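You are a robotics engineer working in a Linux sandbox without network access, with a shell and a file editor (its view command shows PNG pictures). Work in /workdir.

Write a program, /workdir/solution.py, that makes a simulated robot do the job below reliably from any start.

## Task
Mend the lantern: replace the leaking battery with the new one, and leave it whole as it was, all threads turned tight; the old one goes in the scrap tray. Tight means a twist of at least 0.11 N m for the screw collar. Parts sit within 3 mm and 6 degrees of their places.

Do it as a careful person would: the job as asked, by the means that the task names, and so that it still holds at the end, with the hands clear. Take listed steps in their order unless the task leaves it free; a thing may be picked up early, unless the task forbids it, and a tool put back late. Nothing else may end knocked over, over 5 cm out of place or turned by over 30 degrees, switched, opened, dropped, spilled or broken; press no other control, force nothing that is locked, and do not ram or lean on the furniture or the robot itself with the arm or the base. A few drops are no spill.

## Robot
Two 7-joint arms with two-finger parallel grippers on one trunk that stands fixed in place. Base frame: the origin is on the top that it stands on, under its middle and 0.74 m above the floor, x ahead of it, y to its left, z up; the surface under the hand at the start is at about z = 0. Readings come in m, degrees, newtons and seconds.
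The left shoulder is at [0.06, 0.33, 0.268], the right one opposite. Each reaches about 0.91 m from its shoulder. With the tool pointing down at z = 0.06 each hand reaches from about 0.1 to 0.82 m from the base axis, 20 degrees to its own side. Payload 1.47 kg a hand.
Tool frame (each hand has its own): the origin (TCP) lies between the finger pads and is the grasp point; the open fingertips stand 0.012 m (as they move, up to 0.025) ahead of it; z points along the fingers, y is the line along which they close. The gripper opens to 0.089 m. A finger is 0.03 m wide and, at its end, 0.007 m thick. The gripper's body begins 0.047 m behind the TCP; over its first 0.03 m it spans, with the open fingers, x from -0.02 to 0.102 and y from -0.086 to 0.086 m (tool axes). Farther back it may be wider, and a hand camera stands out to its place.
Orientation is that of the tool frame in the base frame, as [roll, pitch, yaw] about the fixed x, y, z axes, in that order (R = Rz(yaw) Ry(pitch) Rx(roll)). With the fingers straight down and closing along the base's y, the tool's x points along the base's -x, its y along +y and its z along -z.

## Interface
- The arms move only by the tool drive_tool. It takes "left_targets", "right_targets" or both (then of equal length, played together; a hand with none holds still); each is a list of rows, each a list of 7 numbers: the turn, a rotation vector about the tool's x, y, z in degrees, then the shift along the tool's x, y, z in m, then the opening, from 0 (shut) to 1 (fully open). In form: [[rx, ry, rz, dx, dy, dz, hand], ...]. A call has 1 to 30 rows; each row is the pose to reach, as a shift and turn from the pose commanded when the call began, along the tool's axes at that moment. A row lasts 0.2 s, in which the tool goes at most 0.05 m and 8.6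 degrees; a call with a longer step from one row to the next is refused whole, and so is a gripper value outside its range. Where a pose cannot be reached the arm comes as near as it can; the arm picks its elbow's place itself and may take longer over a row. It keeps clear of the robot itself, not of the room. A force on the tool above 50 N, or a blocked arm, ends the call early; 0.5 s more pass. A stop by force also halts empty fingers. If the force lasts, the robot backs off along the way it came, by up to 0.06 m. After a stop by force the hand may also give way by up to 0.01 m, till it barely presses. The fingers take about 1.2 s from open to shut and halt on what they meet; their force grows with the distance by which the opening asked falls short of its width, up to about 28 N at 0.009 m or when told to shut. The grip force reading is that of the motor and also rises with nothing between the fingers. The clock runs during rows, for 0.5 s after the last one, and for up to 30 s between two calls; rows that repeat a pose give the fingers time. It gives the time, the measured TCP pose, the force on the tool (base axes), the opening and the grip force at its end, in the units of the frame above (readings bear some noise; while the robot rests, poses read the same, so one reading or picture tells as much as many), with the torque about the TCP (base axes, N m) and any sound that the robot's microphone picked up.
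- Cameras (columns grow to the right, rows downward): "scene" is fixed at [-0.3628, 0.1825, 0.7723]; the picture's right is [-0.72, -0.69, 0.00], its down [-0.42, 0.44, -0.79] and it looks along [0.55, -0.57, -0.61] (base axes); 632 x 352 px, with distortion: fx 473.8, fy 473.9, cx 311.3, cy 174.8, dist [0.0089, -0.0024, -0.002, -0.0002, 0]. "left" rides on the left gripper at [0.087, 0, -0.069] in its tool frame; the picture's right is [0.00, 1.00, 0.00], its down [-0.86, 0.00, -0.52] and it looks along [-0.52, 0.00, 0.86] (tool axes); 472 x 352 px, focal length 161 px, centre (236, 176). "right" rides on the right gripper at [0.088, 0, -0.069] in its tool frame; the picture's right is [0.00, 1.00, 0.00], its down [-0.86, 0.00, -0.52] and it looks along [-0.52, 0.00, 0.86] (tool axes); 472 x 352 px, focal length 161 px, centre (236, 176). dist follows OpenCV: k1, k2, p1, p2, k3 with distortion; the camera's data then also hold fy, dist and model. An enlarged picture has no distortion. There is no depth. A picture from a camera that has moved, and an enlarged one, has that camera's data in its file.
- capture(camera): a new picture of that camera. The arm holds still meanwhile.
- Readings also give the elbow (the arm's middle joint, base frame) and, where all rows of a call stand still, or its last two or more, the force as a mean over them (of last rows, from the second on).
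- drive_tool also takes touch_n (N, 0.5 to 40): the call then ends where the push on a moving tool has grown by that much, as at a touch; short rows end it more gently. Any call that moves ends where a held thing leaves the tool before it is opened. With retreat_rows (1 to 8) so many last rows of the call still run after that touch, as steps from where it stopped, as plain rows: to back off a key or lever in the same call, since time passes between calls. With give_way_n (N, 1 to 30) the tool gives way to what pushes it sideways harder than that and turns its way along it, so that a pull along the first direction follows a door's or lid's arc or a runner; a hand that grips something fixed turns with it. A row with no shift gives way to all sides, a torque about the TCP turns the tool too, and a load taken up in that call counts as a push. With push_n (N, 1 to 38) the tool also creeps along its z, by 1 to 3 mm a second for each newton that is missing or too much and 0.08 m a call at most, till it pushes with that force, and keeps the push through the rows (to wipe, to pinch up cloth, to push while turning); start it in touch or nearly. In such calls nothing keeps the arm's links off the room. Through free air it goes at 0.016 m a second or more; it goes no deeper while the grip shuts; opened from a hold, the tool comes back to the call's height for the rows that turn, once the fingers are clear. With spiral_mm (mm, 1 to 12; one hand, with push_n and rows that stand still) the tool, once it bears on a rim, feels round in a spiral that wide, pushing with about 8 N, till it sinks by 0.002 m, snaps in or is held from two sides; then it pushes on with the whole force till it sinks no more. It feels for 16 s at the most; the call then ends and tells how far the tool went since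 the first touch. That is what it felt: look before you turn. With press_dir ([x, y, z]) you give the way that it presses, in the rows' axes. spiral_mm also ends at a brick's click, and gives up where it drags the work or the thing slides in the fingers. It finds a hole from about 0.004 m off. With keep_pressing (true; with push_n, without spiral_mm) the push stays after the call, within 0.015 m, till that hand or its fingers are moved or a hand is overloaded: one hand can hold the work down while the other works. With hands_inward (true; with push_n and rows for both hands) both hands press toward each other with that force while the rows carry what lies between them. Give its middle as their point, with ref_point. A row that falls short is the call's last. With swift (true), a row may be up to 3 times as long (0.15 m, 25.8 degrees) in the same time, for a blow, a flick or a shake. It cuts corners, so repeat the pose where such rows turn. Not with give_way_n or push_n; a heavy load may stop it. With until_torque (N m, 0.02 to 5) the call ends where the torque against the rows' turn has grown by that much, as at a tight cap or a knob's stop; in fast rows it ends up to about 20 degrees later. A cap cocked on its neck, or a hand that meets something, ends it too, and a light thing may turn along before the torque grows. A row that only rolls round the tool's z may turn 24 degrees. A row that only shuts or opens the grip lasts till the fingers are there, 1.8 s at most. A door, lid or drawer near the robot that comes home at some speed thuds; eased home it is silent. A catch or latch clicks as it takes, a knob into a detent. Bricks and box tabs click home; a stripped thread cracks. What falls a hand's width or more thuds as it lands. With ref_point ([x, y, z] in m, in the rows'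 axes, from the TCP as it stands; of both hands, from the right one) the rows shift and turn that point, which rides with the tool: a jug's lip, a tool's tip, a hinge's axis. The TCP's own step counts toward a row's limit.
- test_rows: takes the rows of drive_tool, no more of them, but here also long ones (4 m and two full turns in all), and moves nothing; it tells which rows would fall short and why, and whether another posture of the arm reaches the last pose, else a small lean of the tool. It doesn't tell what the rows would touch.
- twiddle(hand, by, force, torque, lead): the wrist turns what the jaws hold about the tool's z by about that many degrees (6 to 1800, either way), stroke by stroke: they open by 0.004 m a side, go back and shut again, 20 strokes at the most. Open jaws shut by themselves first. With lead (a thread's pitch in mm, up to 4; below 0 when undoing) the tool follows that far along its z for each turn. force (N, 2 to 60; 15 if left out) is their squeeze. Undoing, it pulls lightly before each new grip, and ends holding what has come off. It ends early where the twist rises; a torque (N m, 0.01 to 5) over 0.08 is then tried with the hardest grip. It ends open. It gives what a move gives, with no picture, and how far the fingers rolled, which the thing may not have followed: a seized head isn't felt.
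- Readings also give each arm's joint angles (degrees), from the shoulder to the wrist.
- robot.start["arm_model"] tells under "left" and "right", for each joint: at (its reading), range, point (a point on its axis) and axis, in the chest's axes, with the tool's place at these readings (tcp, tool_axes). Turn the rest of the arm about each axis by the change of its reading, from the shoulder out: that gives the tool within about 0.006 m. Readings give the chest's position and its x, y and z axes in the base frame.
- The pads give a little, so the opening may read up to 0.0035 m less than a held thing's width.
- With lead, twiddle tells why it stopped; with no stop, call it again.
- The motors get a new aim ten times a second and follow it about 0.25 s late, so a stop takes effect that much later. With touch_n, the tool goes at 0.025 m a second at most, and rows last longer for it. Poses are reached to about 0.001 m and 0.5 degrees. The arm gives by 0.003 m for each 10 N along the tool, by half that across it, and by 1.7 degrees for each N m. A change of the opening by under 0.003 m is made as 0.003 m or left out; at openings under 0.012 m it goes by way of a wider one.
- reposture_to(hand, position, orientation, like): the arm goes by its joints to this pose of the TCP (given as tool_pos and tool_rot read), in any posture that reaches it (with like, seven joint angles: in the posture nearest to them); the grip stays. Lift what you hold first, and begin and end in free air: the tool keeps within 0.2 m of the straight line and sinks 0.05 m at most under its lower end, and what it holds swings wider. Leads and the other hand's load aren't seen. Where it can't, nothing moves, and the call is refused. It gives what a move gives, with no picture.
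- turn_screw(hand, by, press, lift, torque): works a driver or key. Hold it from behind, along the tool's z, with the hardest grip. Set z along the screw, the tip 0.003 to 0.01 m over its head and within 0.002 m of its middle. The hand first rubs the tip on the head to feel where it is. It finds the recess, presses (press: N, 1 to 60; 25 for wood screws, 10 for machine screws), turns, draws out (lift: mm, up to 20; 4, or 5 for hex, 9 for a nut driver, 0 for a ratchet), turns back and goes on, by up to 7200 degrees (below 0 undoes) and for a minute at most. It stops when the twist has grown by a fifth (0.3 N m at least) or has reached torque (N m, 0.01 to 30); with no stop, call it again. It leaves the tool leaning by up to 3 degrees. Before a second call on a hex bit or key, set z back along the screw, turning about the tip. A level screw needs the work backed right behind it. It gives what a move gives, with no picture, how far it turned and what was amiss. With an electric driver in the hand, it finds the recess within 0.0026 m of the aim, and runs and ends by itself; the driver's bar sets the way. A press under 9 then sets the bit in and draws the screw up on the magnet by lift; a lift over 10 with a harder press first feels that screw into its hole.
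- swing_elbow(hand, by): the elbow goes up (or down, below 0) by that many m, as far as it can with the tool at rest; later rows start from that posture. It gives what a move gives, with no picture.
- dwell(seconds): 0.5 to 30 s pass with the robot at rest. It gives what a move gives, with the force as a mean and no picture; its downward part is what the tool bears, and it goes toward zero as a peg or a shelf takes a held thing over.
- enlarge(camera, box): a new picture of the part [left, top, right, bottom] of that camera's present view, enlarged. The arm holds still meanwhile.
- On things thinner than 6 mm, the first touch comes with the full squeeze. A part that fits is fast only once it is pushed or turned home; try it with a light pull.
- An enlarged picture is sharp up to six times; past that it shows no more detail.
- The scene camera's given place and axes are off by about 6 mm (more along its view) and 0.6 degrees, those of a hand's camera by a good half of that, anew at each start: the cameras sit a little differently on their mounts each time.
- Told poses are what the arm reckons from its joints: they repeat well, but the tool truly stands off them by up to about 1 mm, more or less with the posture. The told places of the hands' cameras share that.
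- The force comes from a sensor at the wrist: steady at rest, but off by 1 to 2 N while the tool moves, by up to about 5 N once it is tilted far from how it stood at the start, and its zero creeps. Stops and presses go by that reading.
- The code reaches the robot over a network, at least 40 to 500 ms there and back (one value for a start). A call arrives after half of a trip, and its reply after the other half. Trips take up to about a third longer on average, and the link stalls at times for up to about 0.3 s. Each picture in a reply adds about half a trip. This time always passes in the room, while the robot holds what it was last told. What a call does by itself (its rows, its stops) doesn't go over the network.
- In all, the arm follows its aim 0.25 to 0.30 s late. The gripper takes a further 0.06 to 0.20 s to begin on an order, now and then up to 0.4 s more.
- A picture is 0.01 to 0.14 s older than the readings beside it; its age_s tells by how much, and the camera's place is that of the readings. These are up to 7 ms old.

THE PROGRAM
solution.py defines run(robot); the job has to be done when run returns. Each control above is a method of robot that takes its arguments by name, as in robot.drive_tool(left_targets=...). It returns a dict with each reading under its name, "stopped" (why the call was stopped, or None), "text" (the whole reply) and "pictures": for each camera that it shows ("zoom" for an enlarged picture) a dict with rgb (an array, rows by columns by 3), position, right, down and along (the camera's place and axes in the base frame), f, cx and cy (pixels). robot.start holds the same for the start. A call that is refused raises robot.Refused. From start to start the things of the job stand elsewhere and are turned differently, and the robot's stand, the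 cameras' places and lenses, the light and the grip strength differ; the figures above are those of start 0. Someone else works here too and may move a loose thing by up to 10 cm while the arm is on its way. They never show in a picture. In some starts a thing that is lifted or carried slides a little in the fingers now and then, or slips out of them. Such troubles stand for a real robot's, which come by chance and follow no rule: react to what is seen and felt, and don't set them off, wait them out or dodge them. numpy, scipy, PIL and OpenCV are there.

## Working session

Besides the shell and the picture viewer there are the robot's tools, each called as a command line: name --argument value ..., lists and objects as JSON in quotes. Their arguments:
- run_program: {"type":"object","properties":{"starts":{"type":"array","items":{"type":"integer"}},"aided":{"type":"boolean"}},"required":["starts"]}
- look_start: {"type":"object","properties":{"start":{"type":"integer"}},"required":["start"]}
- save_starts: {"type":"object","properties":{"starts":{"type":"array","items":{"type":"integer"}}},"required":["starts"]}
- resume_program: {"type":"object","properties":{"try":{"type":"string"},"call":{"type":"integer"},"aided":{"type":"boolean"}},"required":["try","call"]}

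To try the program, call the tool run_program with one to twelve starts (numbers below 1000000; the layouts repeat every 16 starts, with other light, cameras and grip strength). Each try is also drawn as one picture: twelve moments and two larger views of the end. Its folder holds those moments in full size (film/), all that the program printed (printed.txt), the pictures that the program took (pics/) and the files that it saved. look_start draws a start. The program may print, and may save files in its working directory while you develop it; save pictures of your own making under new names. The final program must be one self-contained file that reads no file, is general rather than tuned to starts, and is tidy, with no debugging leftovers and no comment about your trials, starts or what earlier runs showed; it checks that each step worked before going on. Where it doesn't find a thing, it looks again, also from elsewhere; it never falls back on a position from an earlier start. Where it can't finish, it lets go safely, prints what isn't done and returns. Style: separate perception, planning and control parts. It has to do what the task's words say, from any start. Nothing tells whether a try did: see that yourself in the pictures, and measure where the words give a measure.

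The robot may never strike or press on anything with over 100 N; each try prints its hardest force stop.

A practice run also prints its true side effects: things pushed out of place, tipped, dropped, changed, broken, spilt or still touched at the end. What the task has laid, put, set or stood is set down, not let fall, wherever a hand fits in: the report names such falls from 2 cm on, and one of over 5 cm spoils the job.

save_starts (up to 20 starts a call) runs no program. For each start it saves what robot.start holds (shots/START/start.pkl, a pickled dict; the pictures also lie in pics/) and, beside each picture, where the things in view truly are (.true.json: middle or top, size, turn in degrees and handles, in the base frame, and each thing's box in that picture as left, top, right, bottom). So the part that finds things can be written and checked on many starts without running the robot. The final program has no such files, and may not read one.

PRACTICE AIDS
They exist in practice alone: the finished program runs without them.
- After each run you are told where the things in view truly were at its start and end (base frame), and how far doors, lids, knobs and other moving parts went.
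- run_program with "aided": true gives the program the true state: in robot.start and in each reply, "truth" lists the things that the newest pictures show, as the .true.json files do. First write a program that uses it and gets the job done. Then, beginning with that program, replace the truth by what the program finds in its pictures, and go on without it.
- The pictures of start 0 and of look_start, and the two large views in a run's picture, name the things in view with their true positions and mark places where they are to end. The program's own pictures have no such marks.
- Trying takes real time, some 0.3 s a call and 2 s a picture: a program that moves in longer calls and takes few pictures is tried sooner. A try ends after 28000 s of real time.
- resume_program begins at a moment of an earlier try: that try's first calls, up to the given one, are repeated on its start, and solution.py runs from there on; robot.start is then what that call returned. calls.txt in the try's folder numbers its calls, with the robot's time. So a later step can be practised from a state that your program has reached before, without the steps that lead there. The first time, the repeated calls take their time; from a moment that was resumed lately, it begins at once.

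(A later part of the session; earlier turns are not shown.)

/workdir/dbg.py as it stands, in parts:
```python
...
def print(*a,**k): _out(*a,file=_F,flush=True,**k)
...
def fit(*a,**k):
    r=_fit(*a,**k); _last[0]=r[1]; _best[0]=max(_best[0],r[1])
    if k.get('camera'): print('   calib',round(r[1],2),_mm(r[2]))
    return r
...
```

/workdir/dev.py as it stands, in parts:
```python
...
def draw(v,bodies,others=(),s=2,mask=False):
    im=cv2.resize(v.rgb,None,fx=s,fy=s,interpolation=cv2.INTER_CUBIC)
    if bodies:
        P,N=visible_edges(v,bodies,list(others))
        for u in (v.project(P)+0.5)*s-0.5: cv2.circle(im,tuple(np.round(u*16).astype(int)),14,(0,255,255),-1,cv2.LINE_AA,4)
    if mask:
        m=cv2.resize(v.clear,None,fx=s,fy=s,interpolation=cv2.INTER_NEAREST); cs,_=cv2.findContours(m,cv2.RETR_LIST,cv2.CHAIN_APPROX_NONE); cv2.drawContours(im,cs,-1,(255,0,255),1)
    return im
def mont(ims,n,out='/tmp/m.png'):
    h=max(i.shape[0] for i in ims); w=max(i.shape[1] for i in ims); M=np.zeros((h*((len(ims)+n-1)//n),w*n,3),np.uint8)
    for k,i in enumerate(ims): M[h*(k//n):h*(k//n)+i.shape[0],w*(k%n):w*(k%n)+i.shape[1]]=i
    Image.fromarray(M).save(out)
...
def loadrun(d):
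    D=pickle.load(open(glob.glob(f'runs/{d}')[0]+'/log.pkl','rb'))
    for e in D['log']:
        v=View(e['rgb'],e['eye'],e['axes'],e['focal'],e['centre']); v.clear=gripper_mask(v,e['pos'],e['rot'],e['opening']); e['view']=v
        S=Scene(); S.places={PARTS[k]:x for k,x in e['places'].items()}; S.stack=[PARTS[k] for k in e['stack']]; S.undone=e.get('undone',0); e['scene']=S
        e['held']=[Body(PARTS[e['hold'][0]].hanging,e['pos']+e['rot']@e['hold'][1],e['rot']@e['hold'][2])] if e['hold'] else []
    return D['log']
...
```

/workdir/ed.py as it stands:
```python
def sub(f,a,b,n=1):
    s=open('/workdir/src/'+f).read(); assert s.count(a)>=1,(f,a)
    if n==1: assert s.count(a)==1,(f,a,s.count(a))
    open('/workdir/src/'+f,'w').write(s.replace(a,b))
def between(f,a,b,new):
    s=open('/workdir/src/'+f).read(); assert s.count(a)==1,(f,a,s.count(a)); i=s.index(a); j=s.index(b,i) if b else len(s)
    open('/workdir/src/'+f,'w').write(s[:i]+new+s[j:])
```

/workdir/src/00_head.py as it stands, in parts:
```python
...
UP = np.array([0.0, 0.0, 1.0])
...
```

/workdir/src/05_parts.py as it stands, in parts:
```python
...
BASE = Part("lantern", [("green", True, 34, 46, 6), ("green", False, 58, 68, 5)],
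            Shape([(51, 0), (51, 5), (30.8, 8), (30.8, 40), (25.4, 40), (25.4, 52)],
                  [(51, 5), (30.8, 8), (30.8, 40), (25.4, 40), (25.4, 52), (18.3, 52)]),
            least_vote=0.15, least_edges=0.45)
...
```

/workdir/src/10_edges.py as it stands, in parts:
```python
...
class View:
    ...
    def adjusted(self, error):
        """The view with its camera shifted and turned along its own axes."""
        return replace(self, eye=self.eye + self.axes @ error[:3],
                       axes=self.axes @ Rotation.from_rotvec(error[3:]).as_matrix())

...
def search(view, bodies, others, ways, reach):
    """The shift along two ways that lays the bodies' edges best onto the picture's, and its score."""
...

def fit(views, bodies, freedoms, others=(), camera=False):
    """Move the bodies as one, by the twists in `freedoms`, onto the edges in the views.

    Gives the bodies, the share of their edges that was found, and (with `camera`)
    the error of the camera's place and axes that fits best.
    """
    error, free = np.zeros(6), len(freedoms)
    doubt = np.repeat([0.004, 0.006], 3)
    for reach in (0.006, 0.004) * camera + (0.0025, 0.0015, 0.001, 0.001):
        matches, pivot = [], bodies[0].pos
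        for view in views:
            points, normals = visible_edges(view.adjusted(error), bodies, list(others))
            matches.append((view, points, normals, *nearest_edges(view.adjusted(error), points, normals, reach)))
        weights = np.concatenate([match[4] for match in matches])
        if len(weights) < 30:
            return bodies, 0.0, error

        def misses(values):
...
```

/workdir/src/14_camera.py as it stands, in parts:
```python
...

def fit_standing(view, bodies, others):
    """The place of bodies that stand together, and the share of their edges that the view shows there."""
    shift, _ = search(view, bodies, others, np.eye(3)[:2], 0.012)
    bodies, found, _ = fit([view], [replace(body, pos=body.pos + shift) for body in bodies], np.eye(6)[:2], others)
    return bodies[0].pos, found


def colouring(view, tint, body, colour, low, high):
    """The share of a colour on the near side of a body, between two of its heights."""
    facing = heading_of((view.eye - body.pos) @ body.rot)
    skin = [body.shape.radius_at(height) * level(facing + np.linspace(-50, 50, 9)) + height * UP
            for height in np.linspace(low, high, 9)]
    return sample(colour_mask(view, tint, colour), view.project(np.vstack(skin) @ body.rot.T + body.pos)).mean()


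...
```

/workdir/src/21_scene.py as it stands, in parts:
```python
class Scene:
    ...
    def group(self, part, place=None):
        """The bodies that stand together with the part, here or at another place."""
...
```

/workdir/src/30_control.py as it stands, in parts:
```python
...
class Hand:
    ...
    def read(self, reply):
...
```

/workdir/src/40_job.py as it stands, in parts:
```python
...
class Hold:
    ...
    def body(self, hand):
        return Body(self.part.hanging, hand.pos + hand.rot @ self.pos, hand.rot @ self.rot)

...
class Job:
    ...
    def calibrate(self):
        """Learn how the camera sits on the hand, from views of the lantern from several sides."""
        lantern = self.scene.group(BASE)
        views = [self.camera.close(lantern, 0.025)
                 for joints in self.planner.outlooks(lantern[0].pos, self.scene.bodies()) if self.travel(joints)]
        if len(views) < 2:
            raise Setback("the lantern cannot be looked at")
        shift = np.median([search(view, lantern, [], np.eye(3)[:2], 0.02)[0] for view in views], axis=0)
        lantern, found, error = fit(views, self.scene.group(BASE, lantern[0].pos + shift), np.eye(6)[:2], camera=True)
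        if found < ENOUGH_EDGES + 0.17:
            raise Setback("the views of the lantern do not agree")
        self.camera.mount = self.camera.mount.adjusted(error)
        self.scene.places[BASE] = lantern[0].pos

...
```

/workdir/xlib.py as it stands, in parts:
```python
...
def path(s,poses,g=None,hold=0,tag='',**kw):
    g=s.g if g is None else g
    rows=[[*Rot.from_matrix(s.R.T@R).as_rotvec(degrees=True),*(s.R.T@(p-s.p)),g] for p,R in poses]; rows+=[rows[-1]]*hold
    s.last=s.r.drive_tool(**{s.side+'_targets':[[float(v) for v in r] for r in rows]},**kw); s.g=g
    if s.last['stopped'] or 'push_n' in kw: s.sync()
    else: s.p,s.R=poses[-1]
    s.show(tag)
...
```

```bash
cd /workdir && cut -c1-220 runs/022_start71/dbg.txt; for s in 67 69 70 74; do echo "#### $s"; grep -v "twist\|^\[" runs/022_start$s/dbg.txt | grep -v "as much as was asked" | cut -c1-150 | sed -n '/bring/,$p' | sed 's/err None//'; done
```

```text
== call 4 t=10 prepare []
   found [('lantern', array([0.322, 0.482])), ('new battery', array([0.246, 0.352])), ('scrap tray', array([0.166, 0.462]))]
   calib 0.42 [-0.1 -1.1  8.  -3.1  0.1 -1. ]
the views of the lantern do not agree; looking again
== call 57 t=82 prepare []
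   stop t=118 drive_tool stopped in row 3 (right hand): the force on the tool passed its limit at 57 N (the readings are from after the
the hand was stopped while looking round; looking again
== call 90 t=120 prepare []
   found [('lantern', array([0.322, 0.482])), ('new battery', array([0.246, 0.352])), ('scrap tray', array([0.166, 0.462]))]
   calib 0.41 [-0.1 -1.   8.2 -4.2 -1.1 -1. ]
the views of the lantern do not agree; looking again
== call 143 t=192 prepare []
   stop t=228 drive_tool stopped in row 3 (right hand): the force on the tool passed its limit at 58 N (the readings are from after the
the hand was stopped while looking round; looking again
Not done: the lantern was not found, so nothing was touched.
#### 67
== call 97 t=240 bring ['top', None]
   plan tilt -24 bearings 0 0 height 0.146 to [0.3   0.274 0.   ] [-20. -44.  -0. 155.  -0.  93.   0.]
   see#19 lantern True 0.83 moved [-0.2  0.1] 
   see#20 lantern True 0.78 moved [-0.  0.] 
   held#21 0.82 change [-0.4  0.3 -0.7] lean 0.3 
   lower True [-0.1  1.1 -0.1] [0.6 1.7 0.3]
   see#22 top True 0.85 moved [ 0.4 -0.2] 
== call 124 t=281 bring ['lamp unit', None]
   plan tilt -24 bearings 0 0 height 0.086 to [0.348 0.382 0.   ] [-19. -42.  -1. 160.  -0.  86.   1.]
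   see#23 lantern True 0.86 moved [0.3 0.2] 
   see#24 lantern True 0.88 moved [0. 0.] 
   held#25 0.92 change [-1.3 -0.1 -0.8] lean 0.5 
   lower True [ 0.1 -0.2 -0.4] [0.  1.5 0.3]
   see#26 lamp unit True 0.97 moved [0.4 0.2] 
== call 151 t=317 bring ['leaking battery', 'scrap tray']
   plan tilt -24 bearings 0 0 height 0.071 to [0.338 0.54  0.004] [-20. -37.  -1. 164.  -0.  77.   0.]
   see#27 lantern True 0.90 moved [ 0.1 -0.1] 
   see#28 lantern True 0.82 moved [-0.2  0. ] 
   stop t=338 drive_tool stopped in row 14 (left hand): the held thing left the tool; the commanded pose is now the measured one
the leaking battery has slipped out; trying again
== call 168 t=342 find ['leaking battery']
   fell back False 0.82
   lying 51.0   see#30 leaking battery True 0.54 moved [13.2  2.5] 
== call 173 t=346 bring ['new battery', 'lantern']
   plan tilt -32 bearings 15 15 height 0.071 to [0.2   0.382 0.008] [-66. -20.  -2. 155.   4.  76.   7.]
   see#31 new battery True 0.92 moved [-0.4 -0.3] 
   see#32 new battery True 0.93 moved [0.1 0.3] 
   held#33 0.91 change [-0.6 -0.5  0.7] lean 0.4 
   see#34 lantern True 0.77 moved [-0.   0.1] 
   held#35 0.88 change [0.3 0.5 0.3] lean 0.3 
   see#36 lantern True 0.80 moved [ 0.1 -0.1] 
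   lower True [ 0.5  0.1 -0.2] [0.  1.8 0.3]
   see#37 lantern True 0.86 moved [0.1 0.2] 
== call 207 t=390 bring ['lamp unit', 'lantern']
   plan tilt -24 bearings 0 0 height 0.086 to [0.201 0.382 0.052] [-12.  -5.   2. 139.   0.  69.   0.]
   see#38 lamp unit True 0.94 moved [-0.1 -0.2] 
   see#39 lamp unit True 0.92 moved [0.5 0.1] 
   held#40 0.98 change [ 0.3 -0.5 -3.4] lean 0.2 
   see#41 lantern True 0.90 moved [-0.1 -0.1] 
   held#42 0.95 change [ 0.  -0.1  0. ] lean 0.2 
   see#43 lantern True 0.89 moved [-0.1 -0. ] 
   lower True [-0.4 -0.3 -0.1] [-0.2  1.1  0.2]
   see#44 lantern True 0.84 moved [0.2 0.1] 
== call 241 t=430 bring ['top', 'lantern']
   plan tilt -24 bearings 0 0 height 0.146 to [0.201 0.382 0.063] [ 12. -16.   1. 146.   0.  74.  -0.]
   see#45 top True 0.85 moved [-0.1  0.2] 
   see#46 top True 0.82 moved [ 0.3 -0.2] 
   held#47 0.82 change [-0.4 -0.3 -0.7] lean 0.2 
   see#48 lantern True 0.89 moved [ 0.2 -0.1] 
   held#49 0.79 change [ 0.4 -0.   0.2] lean 0.4 
   see#50 lantern True 0.82 moved [-0.3 -0.3] 
   lower True [ 0.6 -0.1 -0.2] [0.  1.3 0.4]
   see#51 lantern True 0.81 moved [-0.3 -0.2] 
== call 274 t=475 tighten_collar []
   see#52 lantern True 0.82 moved [-0.5 -0.3] 
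   sweep 65.0 -140.0 30.0 [ -83.   28.   49.  139.   -6.   87. -160.]
   leave 0.0 [ -75.   26.   43.  138.   -6.   88. -162.]
== call 362 t=719 inspect []
   see#53 lantern True 0.77 moved [-0.3  0. ] 
   lying 51.0   see#55 leaking battery True 0.58 moved [ 0. -0.] 
== call 370 t=731 finish []
The lantern is mended.
#### 69
== call 95 t=245 bring ['top', None]
   plan tilt -24 bearings 0 0 height 0.146 to [0.348 0.234 0.   ] [ 10. -42.   0. 153.   0.  92.  -0.]
   see#19 lantern True 0.85 moved [ 0.2 -0.3] 
   see#20 lantern True 0.80 moved [0.4 0.3] 
   held#21 0.82 change [-0.4  0.5 -0.7] lean 0.4 
   lower True [ 1.   0.3 -0.5] [-0.2 -0.9  1.1]
   see#22 top True 0.94 moved [-0.4  0.2] 
== call 123 t=292 bring ['lamp unit', None]
   plan tilt -24 bearings 15 15 height 0.086 to [0.352 0.35  0.   ] [  6. -40.  -1. 158.   3.  85.   9.]
   see#23 lantern True 0.91 moved [-0.5 -0.1] 
   see#24 lantern True 0.92 moved [ 0.  -0.1] 
   held#25 0.93 change [-0.7 -1.  -0.7] lean 0.2 
   lower True [-0.3  0.1 -0.4] [-0.8 -0.4  0.5]
   see#26 lamp unit True 0.93 moved [0.7 0.2] 
== call 149 t=330 bring ['leaking battery', 'scrap tray']
   plan tilt -24 bearings 15 15 height 0.071 to [0.178 0.498 0.004] [  5. -35.  -0. 164.   4.  76.   8.]
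   see#27 lantern True 0.90 moved [0.7 0.1] 
   see#28 lantern True 0.85 moved [-0.2  0. ] 
   held#29 0.98 change [ 0.  -1.  -3.1] lean 2.0 
   held#31 0.98 change [-0.  0. -0.] lean 2.0 
   lower True [-0.2 -0.3  0.3] [-0.6 -0.2 -0.2]
   see#32 leaking battery True 0.98 moved [0.  0.2] 
== call 179 t=370 bring ['new battery', 'lantern']
   plan tilt -24 bearings 15 15 height 0.071 to [0.218 0.3   0.008] [-26. -14.  -2. 149.   4.  69.   9.]
   see#33 new battery True 0.99 moved [-0.2  0. ] 
   see#34 new battery True 0.99 moved [ 0.2 -0.2] 
   stop t=392 drive_tool stopped in row 8 (left hand): the held thing left the tool; the commanded pose is now the measured one
the new battery has slipped out; trying again
== call 196 t=395 find ['new battery']
   fell back False 0.99
   see#36 new battery False 0.17 moved [0. 0.] 
   lying 69.0   see#39 new battery True 0.73 moved [-12.   -6.5] 
== call 207 t=407 bring ['new battery', 'lantern']
== call 207 t=407 take_lying ['new battery']
   pinches [(0, 0.044, -17, 0, 0.008), (0, 0.03, 0, 0, 0.008), (180, 0.03, 0, 0, 0.008), (180, 0.044, 0, 0, 0.008)]
   lying 70.0   see#41 new battery True 0.99 moved [-0.1  1.5] 
   held#42 0.94 change [ 0.2 -0.2  0.3] lean 0.1 
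   held#43 0.94 change [ 0.  0. -0.] lean 0.2 
   lower True [0.6 0.3 2.7] [-1.5  0.2 -0.9]
== call 227 t=448 find ['new battery']
   fell back False 0.94
   see#44 new battery True 0.97 moved [-0.1  1.1] 
== call 231 t=456 bring ['new battery', 'lantern']
   plan tilt -24 bearings 15 15 height 0.071 to [0.218 0.3   0.008] [-28.  -1.  -1. 135.   5.  70.   9.]
   see#45 new battery True 0.96 moved [-0.6  0.3] 
   see#46 new battery True 0.94 moved [ 0.1 -0. ] 
   held#47 0.96 change [0.1 0.2 0.1] lean 0.4 
   see#48 lantern True 0.91 moved [-0.3 -0.1] 
   held#49 0.99 change [0.2 0.1 0.2] lean 0.2 
   see#50 lantern True 0.91 moved [ 0.1 -0.1] 
   lower True [ 0.4 -0.1 -0.2] [-0.6 -0.2  0.8]
   see#51 lantern True 0.95 moved [0.1 0. ] 
== call 263 t=497 bring ['lamp unit', 'lantern']
   plan tilt -24 bearings 15 15 height 0.086 to [0.218 0.3   0.052] [ -9.  -5.   1. 140.   5.  69.   8.]
   see#52 lamp unit True 0.91 moved [0.1 0.3] 
   see#53 lamp unit True 0.95 moved [-0.1 -0.1] 
   held#54 0.97 change [-0.3  0.3 -0.5] lean 0.3 
   see#55 lantern True 0.94 moved [0.1 0.2] 
   held#56 0.97 change [ 0.1 -0.   0.3] lean 0.3 
   see#57 lantern True 0.92 moved [-0.6 -0. ] 
   lower True [ 0.1  0.4 -0.2] [-0.4 -0.8  0.5]
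   see#58 lantern True 0.89 moved [0.5 0. ] 
== call 299 t=542 bring ['top', 'lantern']
   plan tilt -24 bearings 0 0 height 0.146 to [0.218 0.3   0.063] [ 17.  -6.   2. 136.   0.  74.   0.]
   see#59 top True 0.94 moved [0.1 0.1] 
   see#60 top True 0.87 moved [ 0.  -0.1] 
   held#61 0.88 change [-0.2  1.1 -0.6] lean 0.5 
   see#62 lantern True 0.89 moved [-0.1 -0. ] 
   held#63 0.87 change [ 0.4 -0.2  0.3] lean 0.4 
   see#64 lantern True 0.90 moved [ 0.3 -0.3] 
   lower True [ 1.  -0.2  0.1] [-0.4 -0.6  0.7]
   see#65 lantern True 0.87 moved [-0.2  0.1] 
== call 335 t=591 tighten_collar []
   see#66 lantern True 0.82 moved [-0.6  0.3] 
   sweep 73.0 -180.0 30.0 [ 55.  43. -50. 129.  21. 101. 156.]
   leave 0.0 [ 56.  42. -49. 129.  20. 101. 157.]
== call 423 t=840 inspect []
   see#67 lantern True 0.85 moved [0.1 0.3] 
   see#68 leaking battery True 0.96 moved [ 0. -0.] 
== call 429 t=851 finish []
The lantern is mended.
#### 70
== call 103 t=257 bring ['top', None]
   plan tilt -16 bearings -30 -30 height 0.146 to [ 0.32  -0.486  0.   ] [-25. -50.  -0. 158.   6.  87.  21.]
   see#19 lantern True 0.84 moved [-0.3 -0.6] 
   see#20 lantern True 0.77 moved [ 0.2 -0.1] 
   held#21 0.80 change [ 0.2  0.2 -1. ] lean 0.4 
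   lower True [-0.   0.2 -0. ] [-0.5 -0.1  1.2]
   see#22 top True 0.93 moved [-0.   0.1] 
== call 131 t=298 bring ['lamp unit', None]
   plan tilt -16 bearings 0 0 height 0.106 to [ 0.328 -0.61   0.   ] [-17. -46.  -1. 162.  -0.  80.   0.]
   see#23 lantern True 0.89 moved [-0.2  0.3] 
   see#24 lantern True 0.87 moved [ 0.2 -0.1] 
   held#25 0.89 change [-0.9  0.8 -0.3] lean 0.6 
   lower True [-0.1 -0.1 -0.4] [-0.2  0.1  1.3]
   see#26 lamp unit True 0.89 moved [ 0.3 -0.2] 
== call 155 t=331 bring ['leaking battery', 'scrap tray']
   plan tilt -24 bearings 15 15 height 0.071 to [ 0.173 -0.558  0.004] [-13. -32.   0. 162.  -4.  74.  -8.]
   see#27 lantern True 0.90 moved [-0.3 -0. ] 
   see#28 lantern True 0.85 moved [0.2 0.2] 
   held#29 0.99 change [-0.1  0.8 -0.6] lean 0.1 
   held#31 0.97 change [ 0.1 -0.   0. ] lean 0.1 
   lower True [-0.2  0.2  0. ] [-0.6  0.5  1.8]
   see#32 leaking battery True 0.94 moved [-0.4  0.2] 
== call 184 t=366 bring ['new battery', 'lantern']
   plan tilt -32 bearings 0 15 height 0.071 to [ 0.224 -0.383  0.008] [-82. -32.  -2. 164.  -1.  80.   1.]
   see#33 new battery True 0.99 moved [ 0.1 -0.3] 
   see#34 new battery True 0.97 moved [-0.   0.1] 
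   held#35 0.94 change [-0.3 -0.4  0.2] lean 0.7 
   see#36 lantern True 0.87 moved [ 0.  -0.2] 
   held#37 0.97 change [ 0.1 -0.1  0. ] lean 0.2 
   see#38 lantern True 0.89 moved [ 0.  -0.1] 
   lower True [ 0.7  0.2 -0.3] [-0.4 -0.5  1.4]
   see#39 lantern True 0.79 moved [0.2 0.1] 
== call 215 t=402 bring ['lamp unit', 'lantern']
   plan tilt -16 bearings 0 0 height 0.106 to [ 0.225 -0.383  0.052] [-42.   5.  -5. 127.   0.  63.  -0.]
   see#40 lamp unit True 0.91 moved [ 0. -0.] 
   see#41 lamp unit True 0.94 moved [-0.2  0.2] 
   stop t=422 drive_tool stopped in row 6 (right hand): the held thing left the tool; the commanded pose is now the measured one
the lamp unit has slipped out; trying again
== call 233 t=424 find ['lamp unit']
   fell back False 0.94
   see#42 lamp unit True 0.92 moved [-4.9 -3.5] 
== call 236 t=427 bring ['lamp unit', 'lantern']
   plan tilt -16 bearings 0 0 height 0.106 to [ 0.225 -0.383  0.052] [-45.   5.  -2. 128.   0.  63.  -0.]
   see#43 lamp unit True 0.83 moved [0.4 0.3] 
   see#44 lamp unit True 0.89 moved [0.  0.2] 
   held#45 0.90 change [ 0.1  0.4 -7.2] lean 0.4 
   see#46 lantern True 0.87 moved [-0.3 -0.3] 
   held#47 0.84 change [-0.   0.1 -0.1] lean 0.3 
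   see#48 lantern True 0.88 moved [-0.2  0.2] 
   lower True [-0.1  0.4 -0.4] [-0.1  0.1  1. ]
   see#49 lantern True 0.86 moved [ 0.1 -0.2] 
== call 269 t=464 bring ['top', 'lantern']
   plan tilt -16 bearings -30 -30 height 0.146 to [ 0.224 -0.384  0.063] [-35. -14.  -1. 144.   7.  65.  22.]
   see#50 top True 0.91 moved [0.1 0.4] 
   see#51 top True 0.87 moved [-0.1 -0.5] 
   held#52 0.86 change [-0.6  0.3 -0.2] lean 0.0 
   see#53 lantern True 0.88 moved [0.1 0.2] 
   held#54 0.84 change [ 0.2 -0.3 -0.3] lean 0.3 
   see#55 lantern True 0.84 moved [ 0.2 -0.1] 
   lower True [ 0.3  0.2 -0.3] [-0.5  0.2  1.2]
   see#56 lantern True 0.84 moved [0.  0.1] 
== call 301 t=503 tighten_collar []
   see#57 lantern True 0.78 moved [-0.  -0.1] 
   sweep 65.0 100.0 30.0 [-104.   22.   48.  146.   12.   78. -158.]
   leave 0.0 [ -82.   16.   27.  146.   20.   80. -166.]
== call 387 t=739 inspect []
   see#58 lantern True 0.84 moved [0.7 0.3] 
   see#59 leaking battery True 0.99 moved [ 0.1 -0.5] 
== call 394 t=751 finish []
The lantern is mended.
#### 74
== call 96 t=234 bring ['top', None]
   plan tilt -8 bearings 0 0 height 0.146 to [ 0.264 -0.57   0.   ] [-27. -46.  -0. 156.  -0.  77.   0.]
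   see#19 lantern True 0.86 moved [ 0.2 -0.1] 
   see#20 lantern True 0.85 moved [-0.4  0. ] 
   held#21 0.82 change [ 0.7 -0.3 -0.7] lean 0.2 
   lower True [-0.1  0.1 -0.1] [-0.4  0.1  0.7]
   see#22 top True 0.91 moved [-0.5 -0.2] 
== call 123 t=275 bring ['lamp unit', None]
   plan tilt -8 bearings 45 45 height 0.116 to [ 0.316 -0.07   0.   ] [-23. -46.   0. 163.  -6.  70. -37.]
   see#23 lantern True 0.88 moved [-0.  -0.1] 
   see#24 lantern True 0.86 moved [0.1 0.1] 
   held#25 0.91 change [-0.4 -1.1 -0.5] lean 0.6 
   lower True [ 0.3  1.  -0.3] [-0.4  0.   0.3]
   see#26 lamp unit True 0.93 moved [-0.   0.2] 
== call 149 t=312 bring ['leaking battery', 'scrap tray']
   plan tilt -16 bearings -15 -15 height 0.071 to [ 0.102 -0.577  0.004] [-31. -30.  -1. 160.   3.  66.  10.]
   see#27 lantern True 0.84 moved [ 0.2 -0.1] 
   see#28 lantern True 0.90 moved [-0.2  0.2] 
   held#29 0.97 change [ 0.1 -0.  -0.2] lean 0.5 
   held#31 0.99 change [-0. -0.  0.] lean 0.5 
   lower True [ 0.5 -0.5  0.3] [-1.1 -0.2  0.2]
   see#32 leaking battery True 0.96 moved [-0. -0.] 
== call 178 t=348 bring ['new battery', 'lantern']
   plan tilt -16 bearings -15 -15 height 0.081 to [ 0.25  -0.432  0.008] [-117.  -31.   -3.  162.    2.   65.   11.]
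   see#33 new battery True 0.95 moved [0.4 0.2] 
   see#34 new battery True 0.99 moved [-0.1  0.4] 
   held#35 0.92 change [ 0.   0.2 -0.4] lean 0.5 
   see#36 lantern True 0.92 moved [0.1 0.1] 
   held#37 0.97 change [ 0.1 -0.2  0.3] lean 0.1 
   see#38 lantern True 0.91 moved [ 0.3 -0. ] 
   lower True [ 0.2 -0.2 -0.3] [-0.7 -0.3 -0.3]
   see#39 lantern True 0.82 moved [-0.3 -0.2] 
== call 213 t=390 bring ['lamp unit', 'lantern']
   plan tilt -16 bearings 60 60 height 0.116 to [ 0.25  -0.432  0.052] [ 48.  -3.   4. 138. -16.  56. -43.]
   see#40 lamp unit True 0.89 moved [-0.5 -0.2] 
   see#41 lamp unit True 0.92 moved [0.3 0.3] 
   held#42 0.93 change [-0.5 -0.9 -0.5] lean 1.4 
   see#43 lantern True 0.84 moved [-0.   0.1] 
   held#44 0.94 change [-0.1  0.  -0.1] lean 0.3 
   see#45 lantern True 0.81 moved [-0.1 -0. ] 
   lower True [ 0.3  0.2 -0.3] [-0.4  0.   0. ]
   see#46 lantern True 0.79 moved [-0.1 -0.3] 
== call 249 t=434 bring ['top', 'lantern']
   plan tilt -8 bearings 0 0 height 0.146 to [ 0.25  -0.432  0.063] [-48. -17.  -1. 148.  -0.  58.   0.]
   see#47 top True 0.92 moved [0.2 0.1] 
   see#48 top True 0.86 moved [ 0.4 -0.4] 
   held#49 0.82 change [-0.3 -0.2 -0.4] lean 0.4 
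   see#50 lantern True 0.88 moved [0.4 0.1] 
   held#51 0.77 change [ 0.8 -0.4  0.3] lean 0.7 
   see#52 lantern True 0.93 moved [-0.4  0.3] 
   lower True [-0.4 -0.7 -0.2] [-0.8 -0.1  0.5]
   see#53 lantern True 0.84 moved [-0.3 -0.4] 
== call 285 t=480 tighten_collar []
   see#54 lantern True 0.66 moved [0.4 0.1] 
   sweep 65.0 70.0 30.0 [ -92.   15.   22.  148.   33.   77. -164.]
   leave 0.0 [ -62.   13.   -9.  148.   39.   81. -169.]
== call 373 t=720 inspect []
   see#55 lantern True 0.87 moved [0.4 0.1] 
   see#56 leaking battery True 0.96 moved [0.  0.4] 
== call 380 t=731 finish []
The lantern is mended.
```

View /workdir/runs/022_start71/film.png

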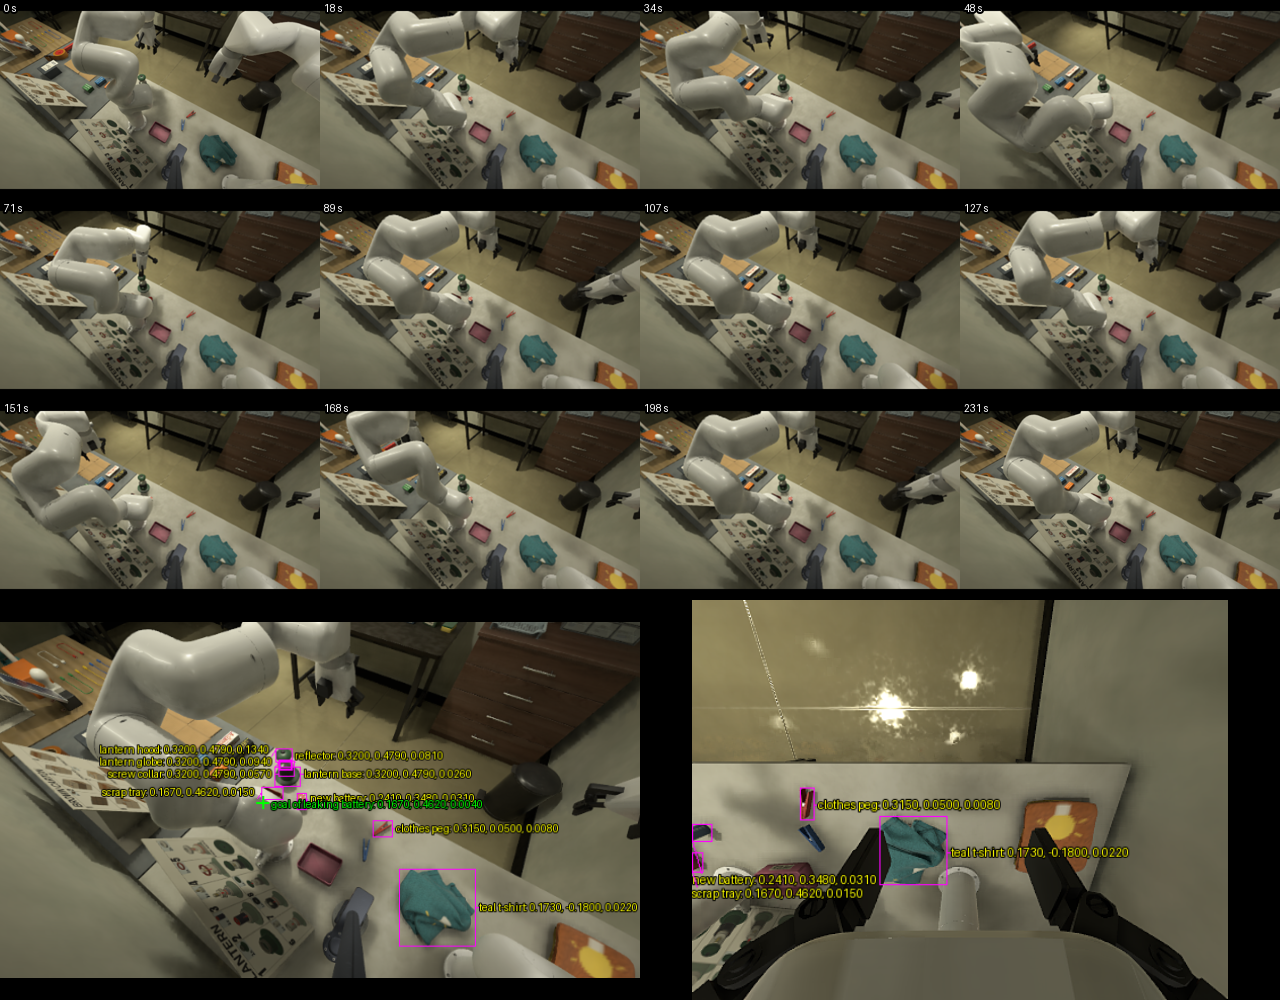

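```bash
cd /workdir && cat > /tmp/a.py <<'E'
exec(open('/workdir/dev.py').read())
L=loadrun('022_start71')
for k,e in enumerate(L[:34]): print(k,round(e['t']),e['pos'].round(3),e['rgb'].shape,round(e['focal']))
V=[e['view'] for e in L[14:17]]; S=L[14]['scene']; lantern=S.group(BASE)
sh=[search(v, lantern, [], np.eye(3)[:2], 0.02) for v in V]; print(S.places[BASE],sh)
shift=np.median([s[0] for s in sh],axis=0)
b,f,err=fit(V,S.group(BASE,lantern[0].pos+shift),np.eye(6)[:2],camera=True); print(b[0].pos,f,err)
def sm(im): k=420/max(im.shape[:2]); return cv2.resize(im,None,fx=k,fy=k,interpolation=cv2.INTER_AREA)
mont([sm(draw(v,S.group(BASE,np.array([0.32,0.479,0])),s=1)) for v in V]+[sm(draw(v.adjusted(err),b,s=1)) for v in V],3)
E
python /tmp/a.py; grep -h calib runs/019*/dbg.txt runs/021*/dbg.txt runs/022*/dbg.txt
```

```text
0 15 [0.377 0.158 0.34 ] (352, 472, 3) 161
1 18 [0.395 0.198 0.34 ] (352, 472, 3) 161
2 22 [0.42  0.308 0.34 ] (352, 472, 3) 161
3 25 [0.42  0.352 0.34 ] (352, 472, 3) 161
4 28 [0.395 0.462 0.34 ] (352, 472, 3) 161
5 32 [0.377 0.502 0.34 ] (352, 472, 3) 161
6 35 [0.308 0.592 0.34 ] (352, 472, 3) 161
7 38 [0.274 0.62  0.34 ] (352, 472, 3) 161
8 42 [0.174 0.672 0.339] (352, 472, 3) 161
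9 45 [0.132 0.683 0.34 ] (352, 472, 3) 161
10 49 [0.019 0.688 0.34 ] (352, 472, 3) 161
11 52 [-0.025  0.681  0.34 ] (352, 472, 3) 161
12 57 [0.162 0.658 0.34 ] (352, 472, 3) 161
13 60 [0.143 0.698 0.34 ] (352, 472, 3) 161
14 67 [0.322 0.482 0.2  ] (352, 472, 3) 375
15 71 [0.322 0.483 0.2  ] (352, 472, 3) 380
16 77 [0.323 0.482 0.2  ] (352, 472, 3) 380
17 86 [ 0.377 -0.158  0.34 ] (352, 472, 3) 161
18 89 [ 0.396 -0.198  0.34 ] (352, 472, 3) 161
19 93 [ 0.42  -0.308  0.34 ] (352, 472, 3) 161
20 96 [ 0.42  -0.352  0.34 ] (352, 472, 3) 161
21 100 [ 0.395 -0.462  0.34 ] (352, 472, 3) 161
22 103 [ 0.376 -0.502  0.34 ] (352, 472, 3) 161
23 107 [ 0.308 -0.591  0.34 ] (352, 472, 3) 161
24 110 [ 0.274 -0.62   0.34 ] (352, 472, 3) 161
25 113 [ 0.181 -0.665  0.338] (352, 472, 3) 161
26 117 [ 0.145 -0.673  0.339] (352, 472, 3) 161
27 125 [0.377 0.158 0.34 ] (352, 472, 3) 161
28 128 [0.395 0.198 0.34 ] (352, 472, 3) 161
29 132 [0.42  0.308 0.34 ] (352, 472, 3) 161
30 135 [0.42  0.352 0.34 ] (352, 472, 3) 161
31 139 [0.395 0.462 0.34 ] (352, 472, 3) 161
32 142 [0.376 0.502 0.34 ] (352, 472, 3) 161
33 146 [0.308 0.591 0.34 ] (352, 472, 3) 161
[0.3224 0.4824 0.    ] [(array([0.003, 0.002, 0.   ]), np.float64(149.42641949508965)), (array([ 0.005, -0.007,  0.   ]), np.float64(168.8412607114902)), (array([-0.007,  0.003,  0.   ]), np.float64(156.15251828581086))]
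[0.3224 0.4829 0.    ] 0.4163540885221305 [-0.0001 -0.0011  0.008  -0.0031  0.0001 -0.001 ]
   calib 0.84 [ 3.4  2.6 -2.9 -2.9  2.2  1.2]
   calib 0.82 [ 1.9  2.1 -2.8 -1.5 -0.9 -8.9]
   calib 0.85 [-2.7 -1.3  3.6 -2.7  1.9  3.6]
   calib 0.77 [-0.1  1.3  2.3  0.2  0.3  0. ]
   calib 0.89 [ 5.1 -2.9  5.6  5.9 -2.8  0.8]
   calib 0.82 [ 2.5 -6.5 -1.1  2.7  0.7 -2.5]
   calib 0.85 [-1.   0.7 -2.5  0.7  1.1  2.6]
   calib 0.86 [-2.   0.4  4.5 -1.1  1.3  1.9]
   calib 0.79 [-0.8  1.9 -2.2  8.2 -0.9  3.1]
   calib 0.83 [ 2.5  0.5 -2.8  2.4 -6.1  1.9]
   calib 0.79 [-2.3  0.8 -1.8 -2.   0.7  1.4]
   calib 0.8 [ 2.1 -1.   6.   4.3 -7.7  1.7]
   calib 0.88 [-2.4  5.3 -2.1  4.2 -3.4 -1.1]
   calib 0.84 [ 2.1 -2.8  1.7  8.4  0.   1.2]
   calib 0.82 [-1.3 -4.2 -7.1  2.9  3.4 -4.3]
   calib 0.85 [-2.4 -1.6 11.3  1.9 -2.1 -4.4]
   calib 0.76 [-0.1  1.   2.1  0.4  0.4 -0.6]
   calib 0.8 [ 3.  -1.5  1.6  2.5  0.7  3.2]
   calib 0.86 [-1.3 -2.8 -1.3 -0.7 -0.2 -2.2]
   calib 0.81 [-2.8 -0.7  2.3  2.2 -1.5 -0.9]
   calib 0.77 [-7.8 -1.4 -4.9 -2.8  6.  -3.1]
   calib 0.85 [-1.5  3.  -0.2  6.3 -1.5  0.3]
   calib 0.83 [-4.4 -1.2  2.2  0.7 -1.8  5.9]
   calib 0.84 [-1.3 -2.2  4.8  7.2  0.4 -5.5]
   calib 0.87 [ 1.  -1.6  4.   2.1  1.1  4.5]
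   calib 0.82 [ 4.8 -2.2  5.1 -4.   6.5  4.1]
   calib 0.83 [ 2.8  0.3  3.5  4.9 -3.5 -2.3]
   calib 0.79 [-1.3 -3.3 -2.1 -0.  -1.9 -4.9]
   calib 0.81 [-0.5 -1.1 -2.5 -4.6 -0.9 -4.1]
   calib 0.86 [-0.3 -4.   3.4  6.2 -4.  -4.3]
   calib 0.79 [ 2.   0.8 -5.3  1.3  4.2  3.2]
   calib 0.42 [-0.1 -1.1  8.  -3.1  0.1 -1. ]
   calib 0.41 [-0.1 -1.   8.2 -4.2 -1.1 -1. ]
   calib 0.81 [-0.8 -0.8  1.2  0.1 -3.  -5.2]
   calib 0.85 [ 0.1  3.5  5.8 -3.2  7.3  2.6]
   calib 0.82 [-2.   0.   2.6  1.4 -0.7 -8.9]
   calib 0.8 [-3.8 -3.7  8.1  1.9  1.4  2.5]
```

View /tmp/m.png

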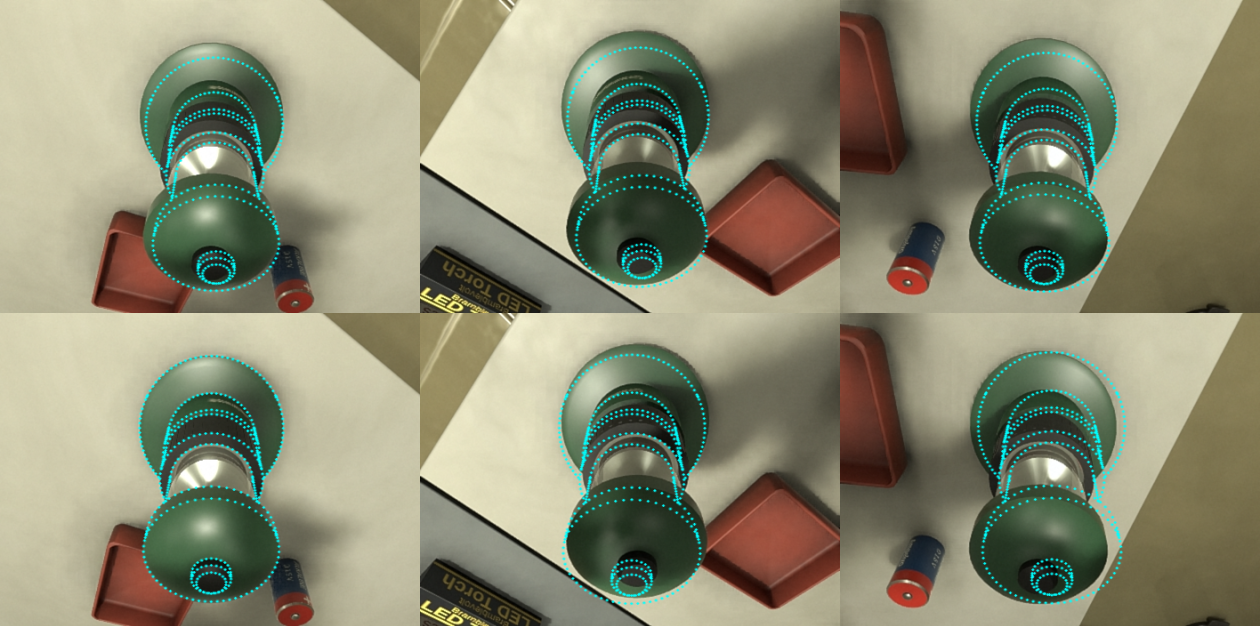

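```bash
cd /workdir && cat > /tmp/e.py <<'E'
import sys; sys.path.insert(0,'/workdir')
from ed import *
sub('10_edges.py','''def fit(views, bodies, freedoms, others=(), camera=False):
    """Move the bodies as one, by the twists in `freedoms`, onto the edges in the views.

    Gives the bodies, the share of their edges that was found, and (with `camera`)
    the error of the camera's place and axes that fits best.
    """
    error, free = np.zeros(6), len(freedoms)
    doubt = np.repeat([0.004, 0.006], 3)
    for reach in (0.006, 0.004) * camera + (0.0025, 0.0015, 0.001, 0.001):
''','''def fit(views, bodies, freedoms, others=(), error=None):
    """Move the bodies as one, by the twists in `freedoms`, onto the edges in the views.

    Gives the bodies, the share of their edges that was found, and the error of the
    camera's place and axes; that is fitted too if a first guess at it is given.
    """
    camera, free = error is not None, len(freedoms)
    error, doubt = error if camera else np.zeros(6), np.repeat([0.004, 0.006], 3)
    for reach in (0.004,) * camera + (0.0025, 0.0015, 0.001, 0.001):
''')
sub('14_camera.py','''def colouring(view''','''def fit_mount(views, bodies):
    """Like `fit`, for bodies that stand together and are seen from several sides by a camera that sits amiss."""
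    shifts = []
    for view in views:
        rises = np.outer(np.arange(-0.016, 0.017, 0.004), UP)
        results = [search(view, shifted(bodies, rise), [], np.eye(3)[:2], 0.025) for rise in rises]
        best = np.argmax([score for _, score in results])
        shifts.append(rises[best] + results[best][0])
    causes = np.vstack([np.hstack([np.eye(3)[:, :2], -view.axes]) for view in views])
    x, y, *offset = np.linalg.lstsq(causes, np.concatenate(shifts), rcond=None)[0]
    return fit(views, shifted(bodies, [x, y, 0.0]), np.eye(6)[:2], error=np.array([*offset, 0.0, 0.0, 0.0]))


def colouring(view''')
sub('14_camera.py','''def fit_standing(''','''def shifted(bodies, shift):
    return [replace(body, pos=body.pos + shift) for body in bodies]


def fit_standing(''')
sub('14_camera.py','[replace(body, pos=body.pos + shift) for body in bodies], np.eye(6)[:2], others)','shifted(bodies, shift), np.eye(6)[:2], others)')
sub('40_job.py','''        shift = np.median([search(view, lantern, [], np.eye(3)[:2], 0.02)[0] for view in views], axis=0)
        lantern, found, error = fit(views, self.scene.group(BASE, lantern[0].pos + shift), np.eye(6)[:2], camera=True)
''','''        lantern, found, error = fit_mount(views, lantern)
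''')
E
python /tmp/e.py; sed -i "s/if k.get('camera'):/if k.get('error') is not None:/" dbg.py
cat > t8.py <<'E'
exec(open('/workdir/dev.py').read())
from multiprocessing import Pool
def one(d):
    L=loadrun(d); es=[e for e in L[14:17] if e['focal']>170]
    V=[e['view'] for e in es]; S=es[0]['scene']; lantern=S.group(BASE); t=time.time()
    b,f,err=fit_mount(V,lantern); t=time.time()-t
    rng=np.random.default_rng(len(d)+int(d.split('start')[1])); res=[]
    for i in range(5):
        x=np.r_[rng.normal(0,0.005,3),rng.normal(0,0.008,3)]
        b2,f2,e2=fit_mount([v.adjusted(err).adjusted(x) for v in V],shifted(b,np.r_[rng.normal(0,0.004,2),0]))
        res.append('%.2f/%.1f'%(f2,np.linalg.norm(b2[0].pos-b[0].pos)*1000))
    return '%s n%d %.2f %s %s %.1fs %s'%(d,len(V),f,b[0].pos[:2].round(4),(err*1000).round(1),t,' '.join(res))
ds=[d[5:] for d in sorted(glob.glob('runs/019_*')+glob.glob('runs/022_*'))]
with Pool(os.cpu_count()) as p:
    for r in p.imap(one,ds): print(r,flush=True)
E
nproc; OMP_NUM_THREADS=1 timeout 560 python t8.py
```

```text
2
019_start50 n3 0.85 [0.2975 0.3229] [ 3.4  2.6 -2.9 -2.9  2.2  1.2] 10.7s 0.84/0.1 0.84/0.0 0.84/0.1 0.85/0.1 0.84/0.0
019_start52 n3 0.82 [ 0.2043 -0.3853] [ 1.9  2.1 -2.8 -1.5 -0.9 -8.9] 9.8s 0.82/0.0 0.82/0.0 0.82/0.0 0.82/0.0 0.81/0.0
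019_start53 n3 0.85 [0.2176 0.3011] [-2.7 -1.3  3.6 -2.8  2.   3.6] 12.8s 0.85/0.0 0.85/0.0 0.85/0.0 0.85/0.0 0.85/0.0
019_start54 n3 0.77 [ 0.224  -0.3826] [-0.2  1.3  2.3  0.2  0.3 -0. ] 12.8s 0.77/0.0 0.77/0.0 0.77/0.0 0.77/0.0 0.77/0.0
019_start55 n3 0.89 [0.3203 0.4789] [ 5.1 -2.9  5.6  5.9 -2.9  0.8] 11.1s 0.90/0.0 0.89/0.0 0.89/0.0 0.89/0.0 0.89/0.0
019_start56 n3 0.82 [0.2349 0.3049] [ 2.5 -6.5 -1.1  2.7  0.7 -2.5] 10.9s 0.82/0.0 0.82/0.1 0.82/0.1 0.82/0.0 0.82/0.0
019_start57 n3 0.85 [ 0.2774 -0.442 ] [-1.   0.7 -2.5  0.7  1.1  2.6] 10.3s 0.85/0.0 0.86/0.0 0.85/0.0 0.86/0.0 0.85/0.0
019_start58 n3 0.85 [ 0.2504 -0.4324] [-2.   0.4  4.5 -1.1  1.3  1.9] 10.2s 0.86/0.1 0.85/0.0 0.85/0.0 0.85/0.0 0.85/0.0
019_start59 n3 0.79 [0.0542 0.4973] [-0.8  1.9 -2.2  8.2 -0.9  3.1] 10.4s 0.79/0.0 0.79/0.0 0.79/0.0 0.79/0.0 0.80/0.0
019_start60 n3 0.83 [ 0.2586 -0.3845] [ 2.5  0.5 -2.8  2.4 -6.   1.9] 10.4s 0.83/0.0 0.83/0.0 0.83/0.0 0.83/0.0 0.82/0.0
019_start61 n3 0.80 [ 0.0821 -0.5004] [-2.4  0.8 -1.8 -2.   0.8  1.4] 10.5s 0.79/0.0 0.80/0.0 0.80/0.0 0.80/0.0 0.80/0.0
019_start62 n3 0.80 [0.1997 0.38  ] [ 2.1 -1.   6.   4.4 -7.6  1.7] 10.5s 0.80/0.0 0.80/0.0 0.80/0.0 0.80/0.0 0.80/0.0
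022_start64 n3 0.87 [ 0.295  -0.3724] [ 1.  -1.6  4.   2.1  1.1  4.5] 10.6s 0.87/0.0 0.87/0.0 0.87/0.0 0.87/0.0 0.87/0.0
022_start65 n3 0.83 [ 0.2031 -0.4072] [ 4.8 -2.2  5.1 -3.9  6.5  4.2] 10.4s 0.83/0.0 0.82/0.0 0.83/0.0 0.83/0.0 0.83/0.0
022_start66 n3 0.83 [0.2973 0.323 ] [ 2.8  0.3  3.5  4.9 -3.5 -2.4] 10.2s 0.83/0.0 0.83/0.0 0.83/0.0 0.83/0.0 0.83/0.0
022_start67 n3 0.79 [0.2005 0.3819] [-1.3 -3.3 -2.1 -0.  -1.9 -4.8] 9.8s 0.79/0.0 0.79/0.0 0.79/0.0 0.79/0.0 0.79/0.0
022_start68 n3 0.81 [ 0.2043 -0.3851] [-0.5 -1.1 -2.5 -4.6 -0.9 -4.1] 9.4s 0.81/0.0 0.81/0.0 0.81/0.0 0.81/0.0 0.81/0.0
022_start69 n3 0.86 [0.2169 0.3007] [-0.3 -4.   3.4  6.3 -4.  -4.3] 9.4s 0.86/0.0 0.85/0.0 0.86/0.0 0.86/0.0 0.85/0.0
```

```bash
cd /workdir && python - <<'E'
from ed import *
sub('14_camera.py','np.arange(-0.016, 0.017, 0.004)','np.linspace(-0.012, 0.012, 5)')
sub('14_camera.py','np.eye(3)[:2], 0.025) for rise','np.eye(3)[:2], 0.022) for rise')
E
sed -i "s/glob.glob('runs\/019_\*')+glob.glob('runs\/022_\*')/glob.glob('runs\/022_start7*')+glob.glob('runs\/021_start1[1-4]')/" t8.py; OMP_NUM_THREADS=1 timeout 560 python t8.py; sed -n 80,92p runs/022_start71/calls.txt
```

```text
021_start11 n3 0.82 [0.054  0.4971] [-1.3 -4.2 -7.1  2.9  3.4 -4.3] 5.2s 0.82/0.0 0.82/0.0 0.82/0.0 0.82/0.0 0.82/0.0
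021_start12 n3 0.85 [ 0.2586 -0.3844] [-2.4 -1.6 11.3  1.9 -2.1 -4.4] 5.2s 0.85/0.0 0.85/0.0 0.85/0.0 0.85/0.0 0.85/0.0
021_start13 n3 0.76 [ 0.082  -0.5003] [-0.1  1.   2.1  0.4  0.4 -0.6] 4.9s 0.76/0.0 0.76/0.0 0.76/0.0 0.76/0.0 0.76/0.0
021_start14 n3 0.80 [0.1999 0.3798] [ 3.  -1.5  1.6  2.5  0.7  3.2] 5.0s 0.80/0.0 0.80/0.0 0.80/0.0 0.80/0.0 0.80/0.0
022_start70 n3 0.79 [ 0.2246 -0.3828] [ 2.   0.8 -5.3  1.3  4.2  3.2] 5.0s 0.79/0.0 0.79/0.0 0.79/0.0 0.79/0.0 0.79/0.0
022_start71 n3 0.86 [0.3201 0.4787] [ 2.2  1.7 11.  -2.9  1.3 -2.4] 4.8s 0.86/0.0 0.86/0.1 0.86/0.0 0.86/0.1 0.86/0.0
022_start72 n3 0.81 [0.2352 0.305 ] [-0.8 -0.8  1.2  0.1 -3.  -5.2] 4.2s 0.81/0.0 0.81/0.0 0.81/0.0 0.81/0.0 0.81/0.0
022_start73 n3 0.85 [ 0.2777 -0.4421] [ 0.1  3.5  5.8 -3.2  7.2  2.7] 4.6s 0.85/0.0 0.85/0.0 0.85/0.0 0.85/0.0 0.85/0.1
022_start74 n3 0.82 [ 0.2502 -0.4319] [-2.   0.   2.6  1.4 -0.7 -8.9] 3.5s 0.82/0.0 0.82/0.0 0.82/0.1 0.82/0.0 0.82/0.0
022_start75 n3 0.80 [0.0539 0.4974] [-3.8 -3.7  8.1  1.9  1.5  2.4] 4.0s 0.80/0.0 0.80/0.0 0.80/0.0 0.80/0.0 0.80/0.0
80 108.5 s drive_tool
81 109.8 s dwell
82 110.0 s capture
83 112.0 s drive_tool
84 113.4 s dwell
85 113.7 s capture
86 115.3 s drive_tool
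87 116.6 s dwell
88 116.9 s capture
89 118.5 s drive_tool
90 120.3 s reposture_to
91 122.5 s reposture_to
92 123.7 s drive_tool
```

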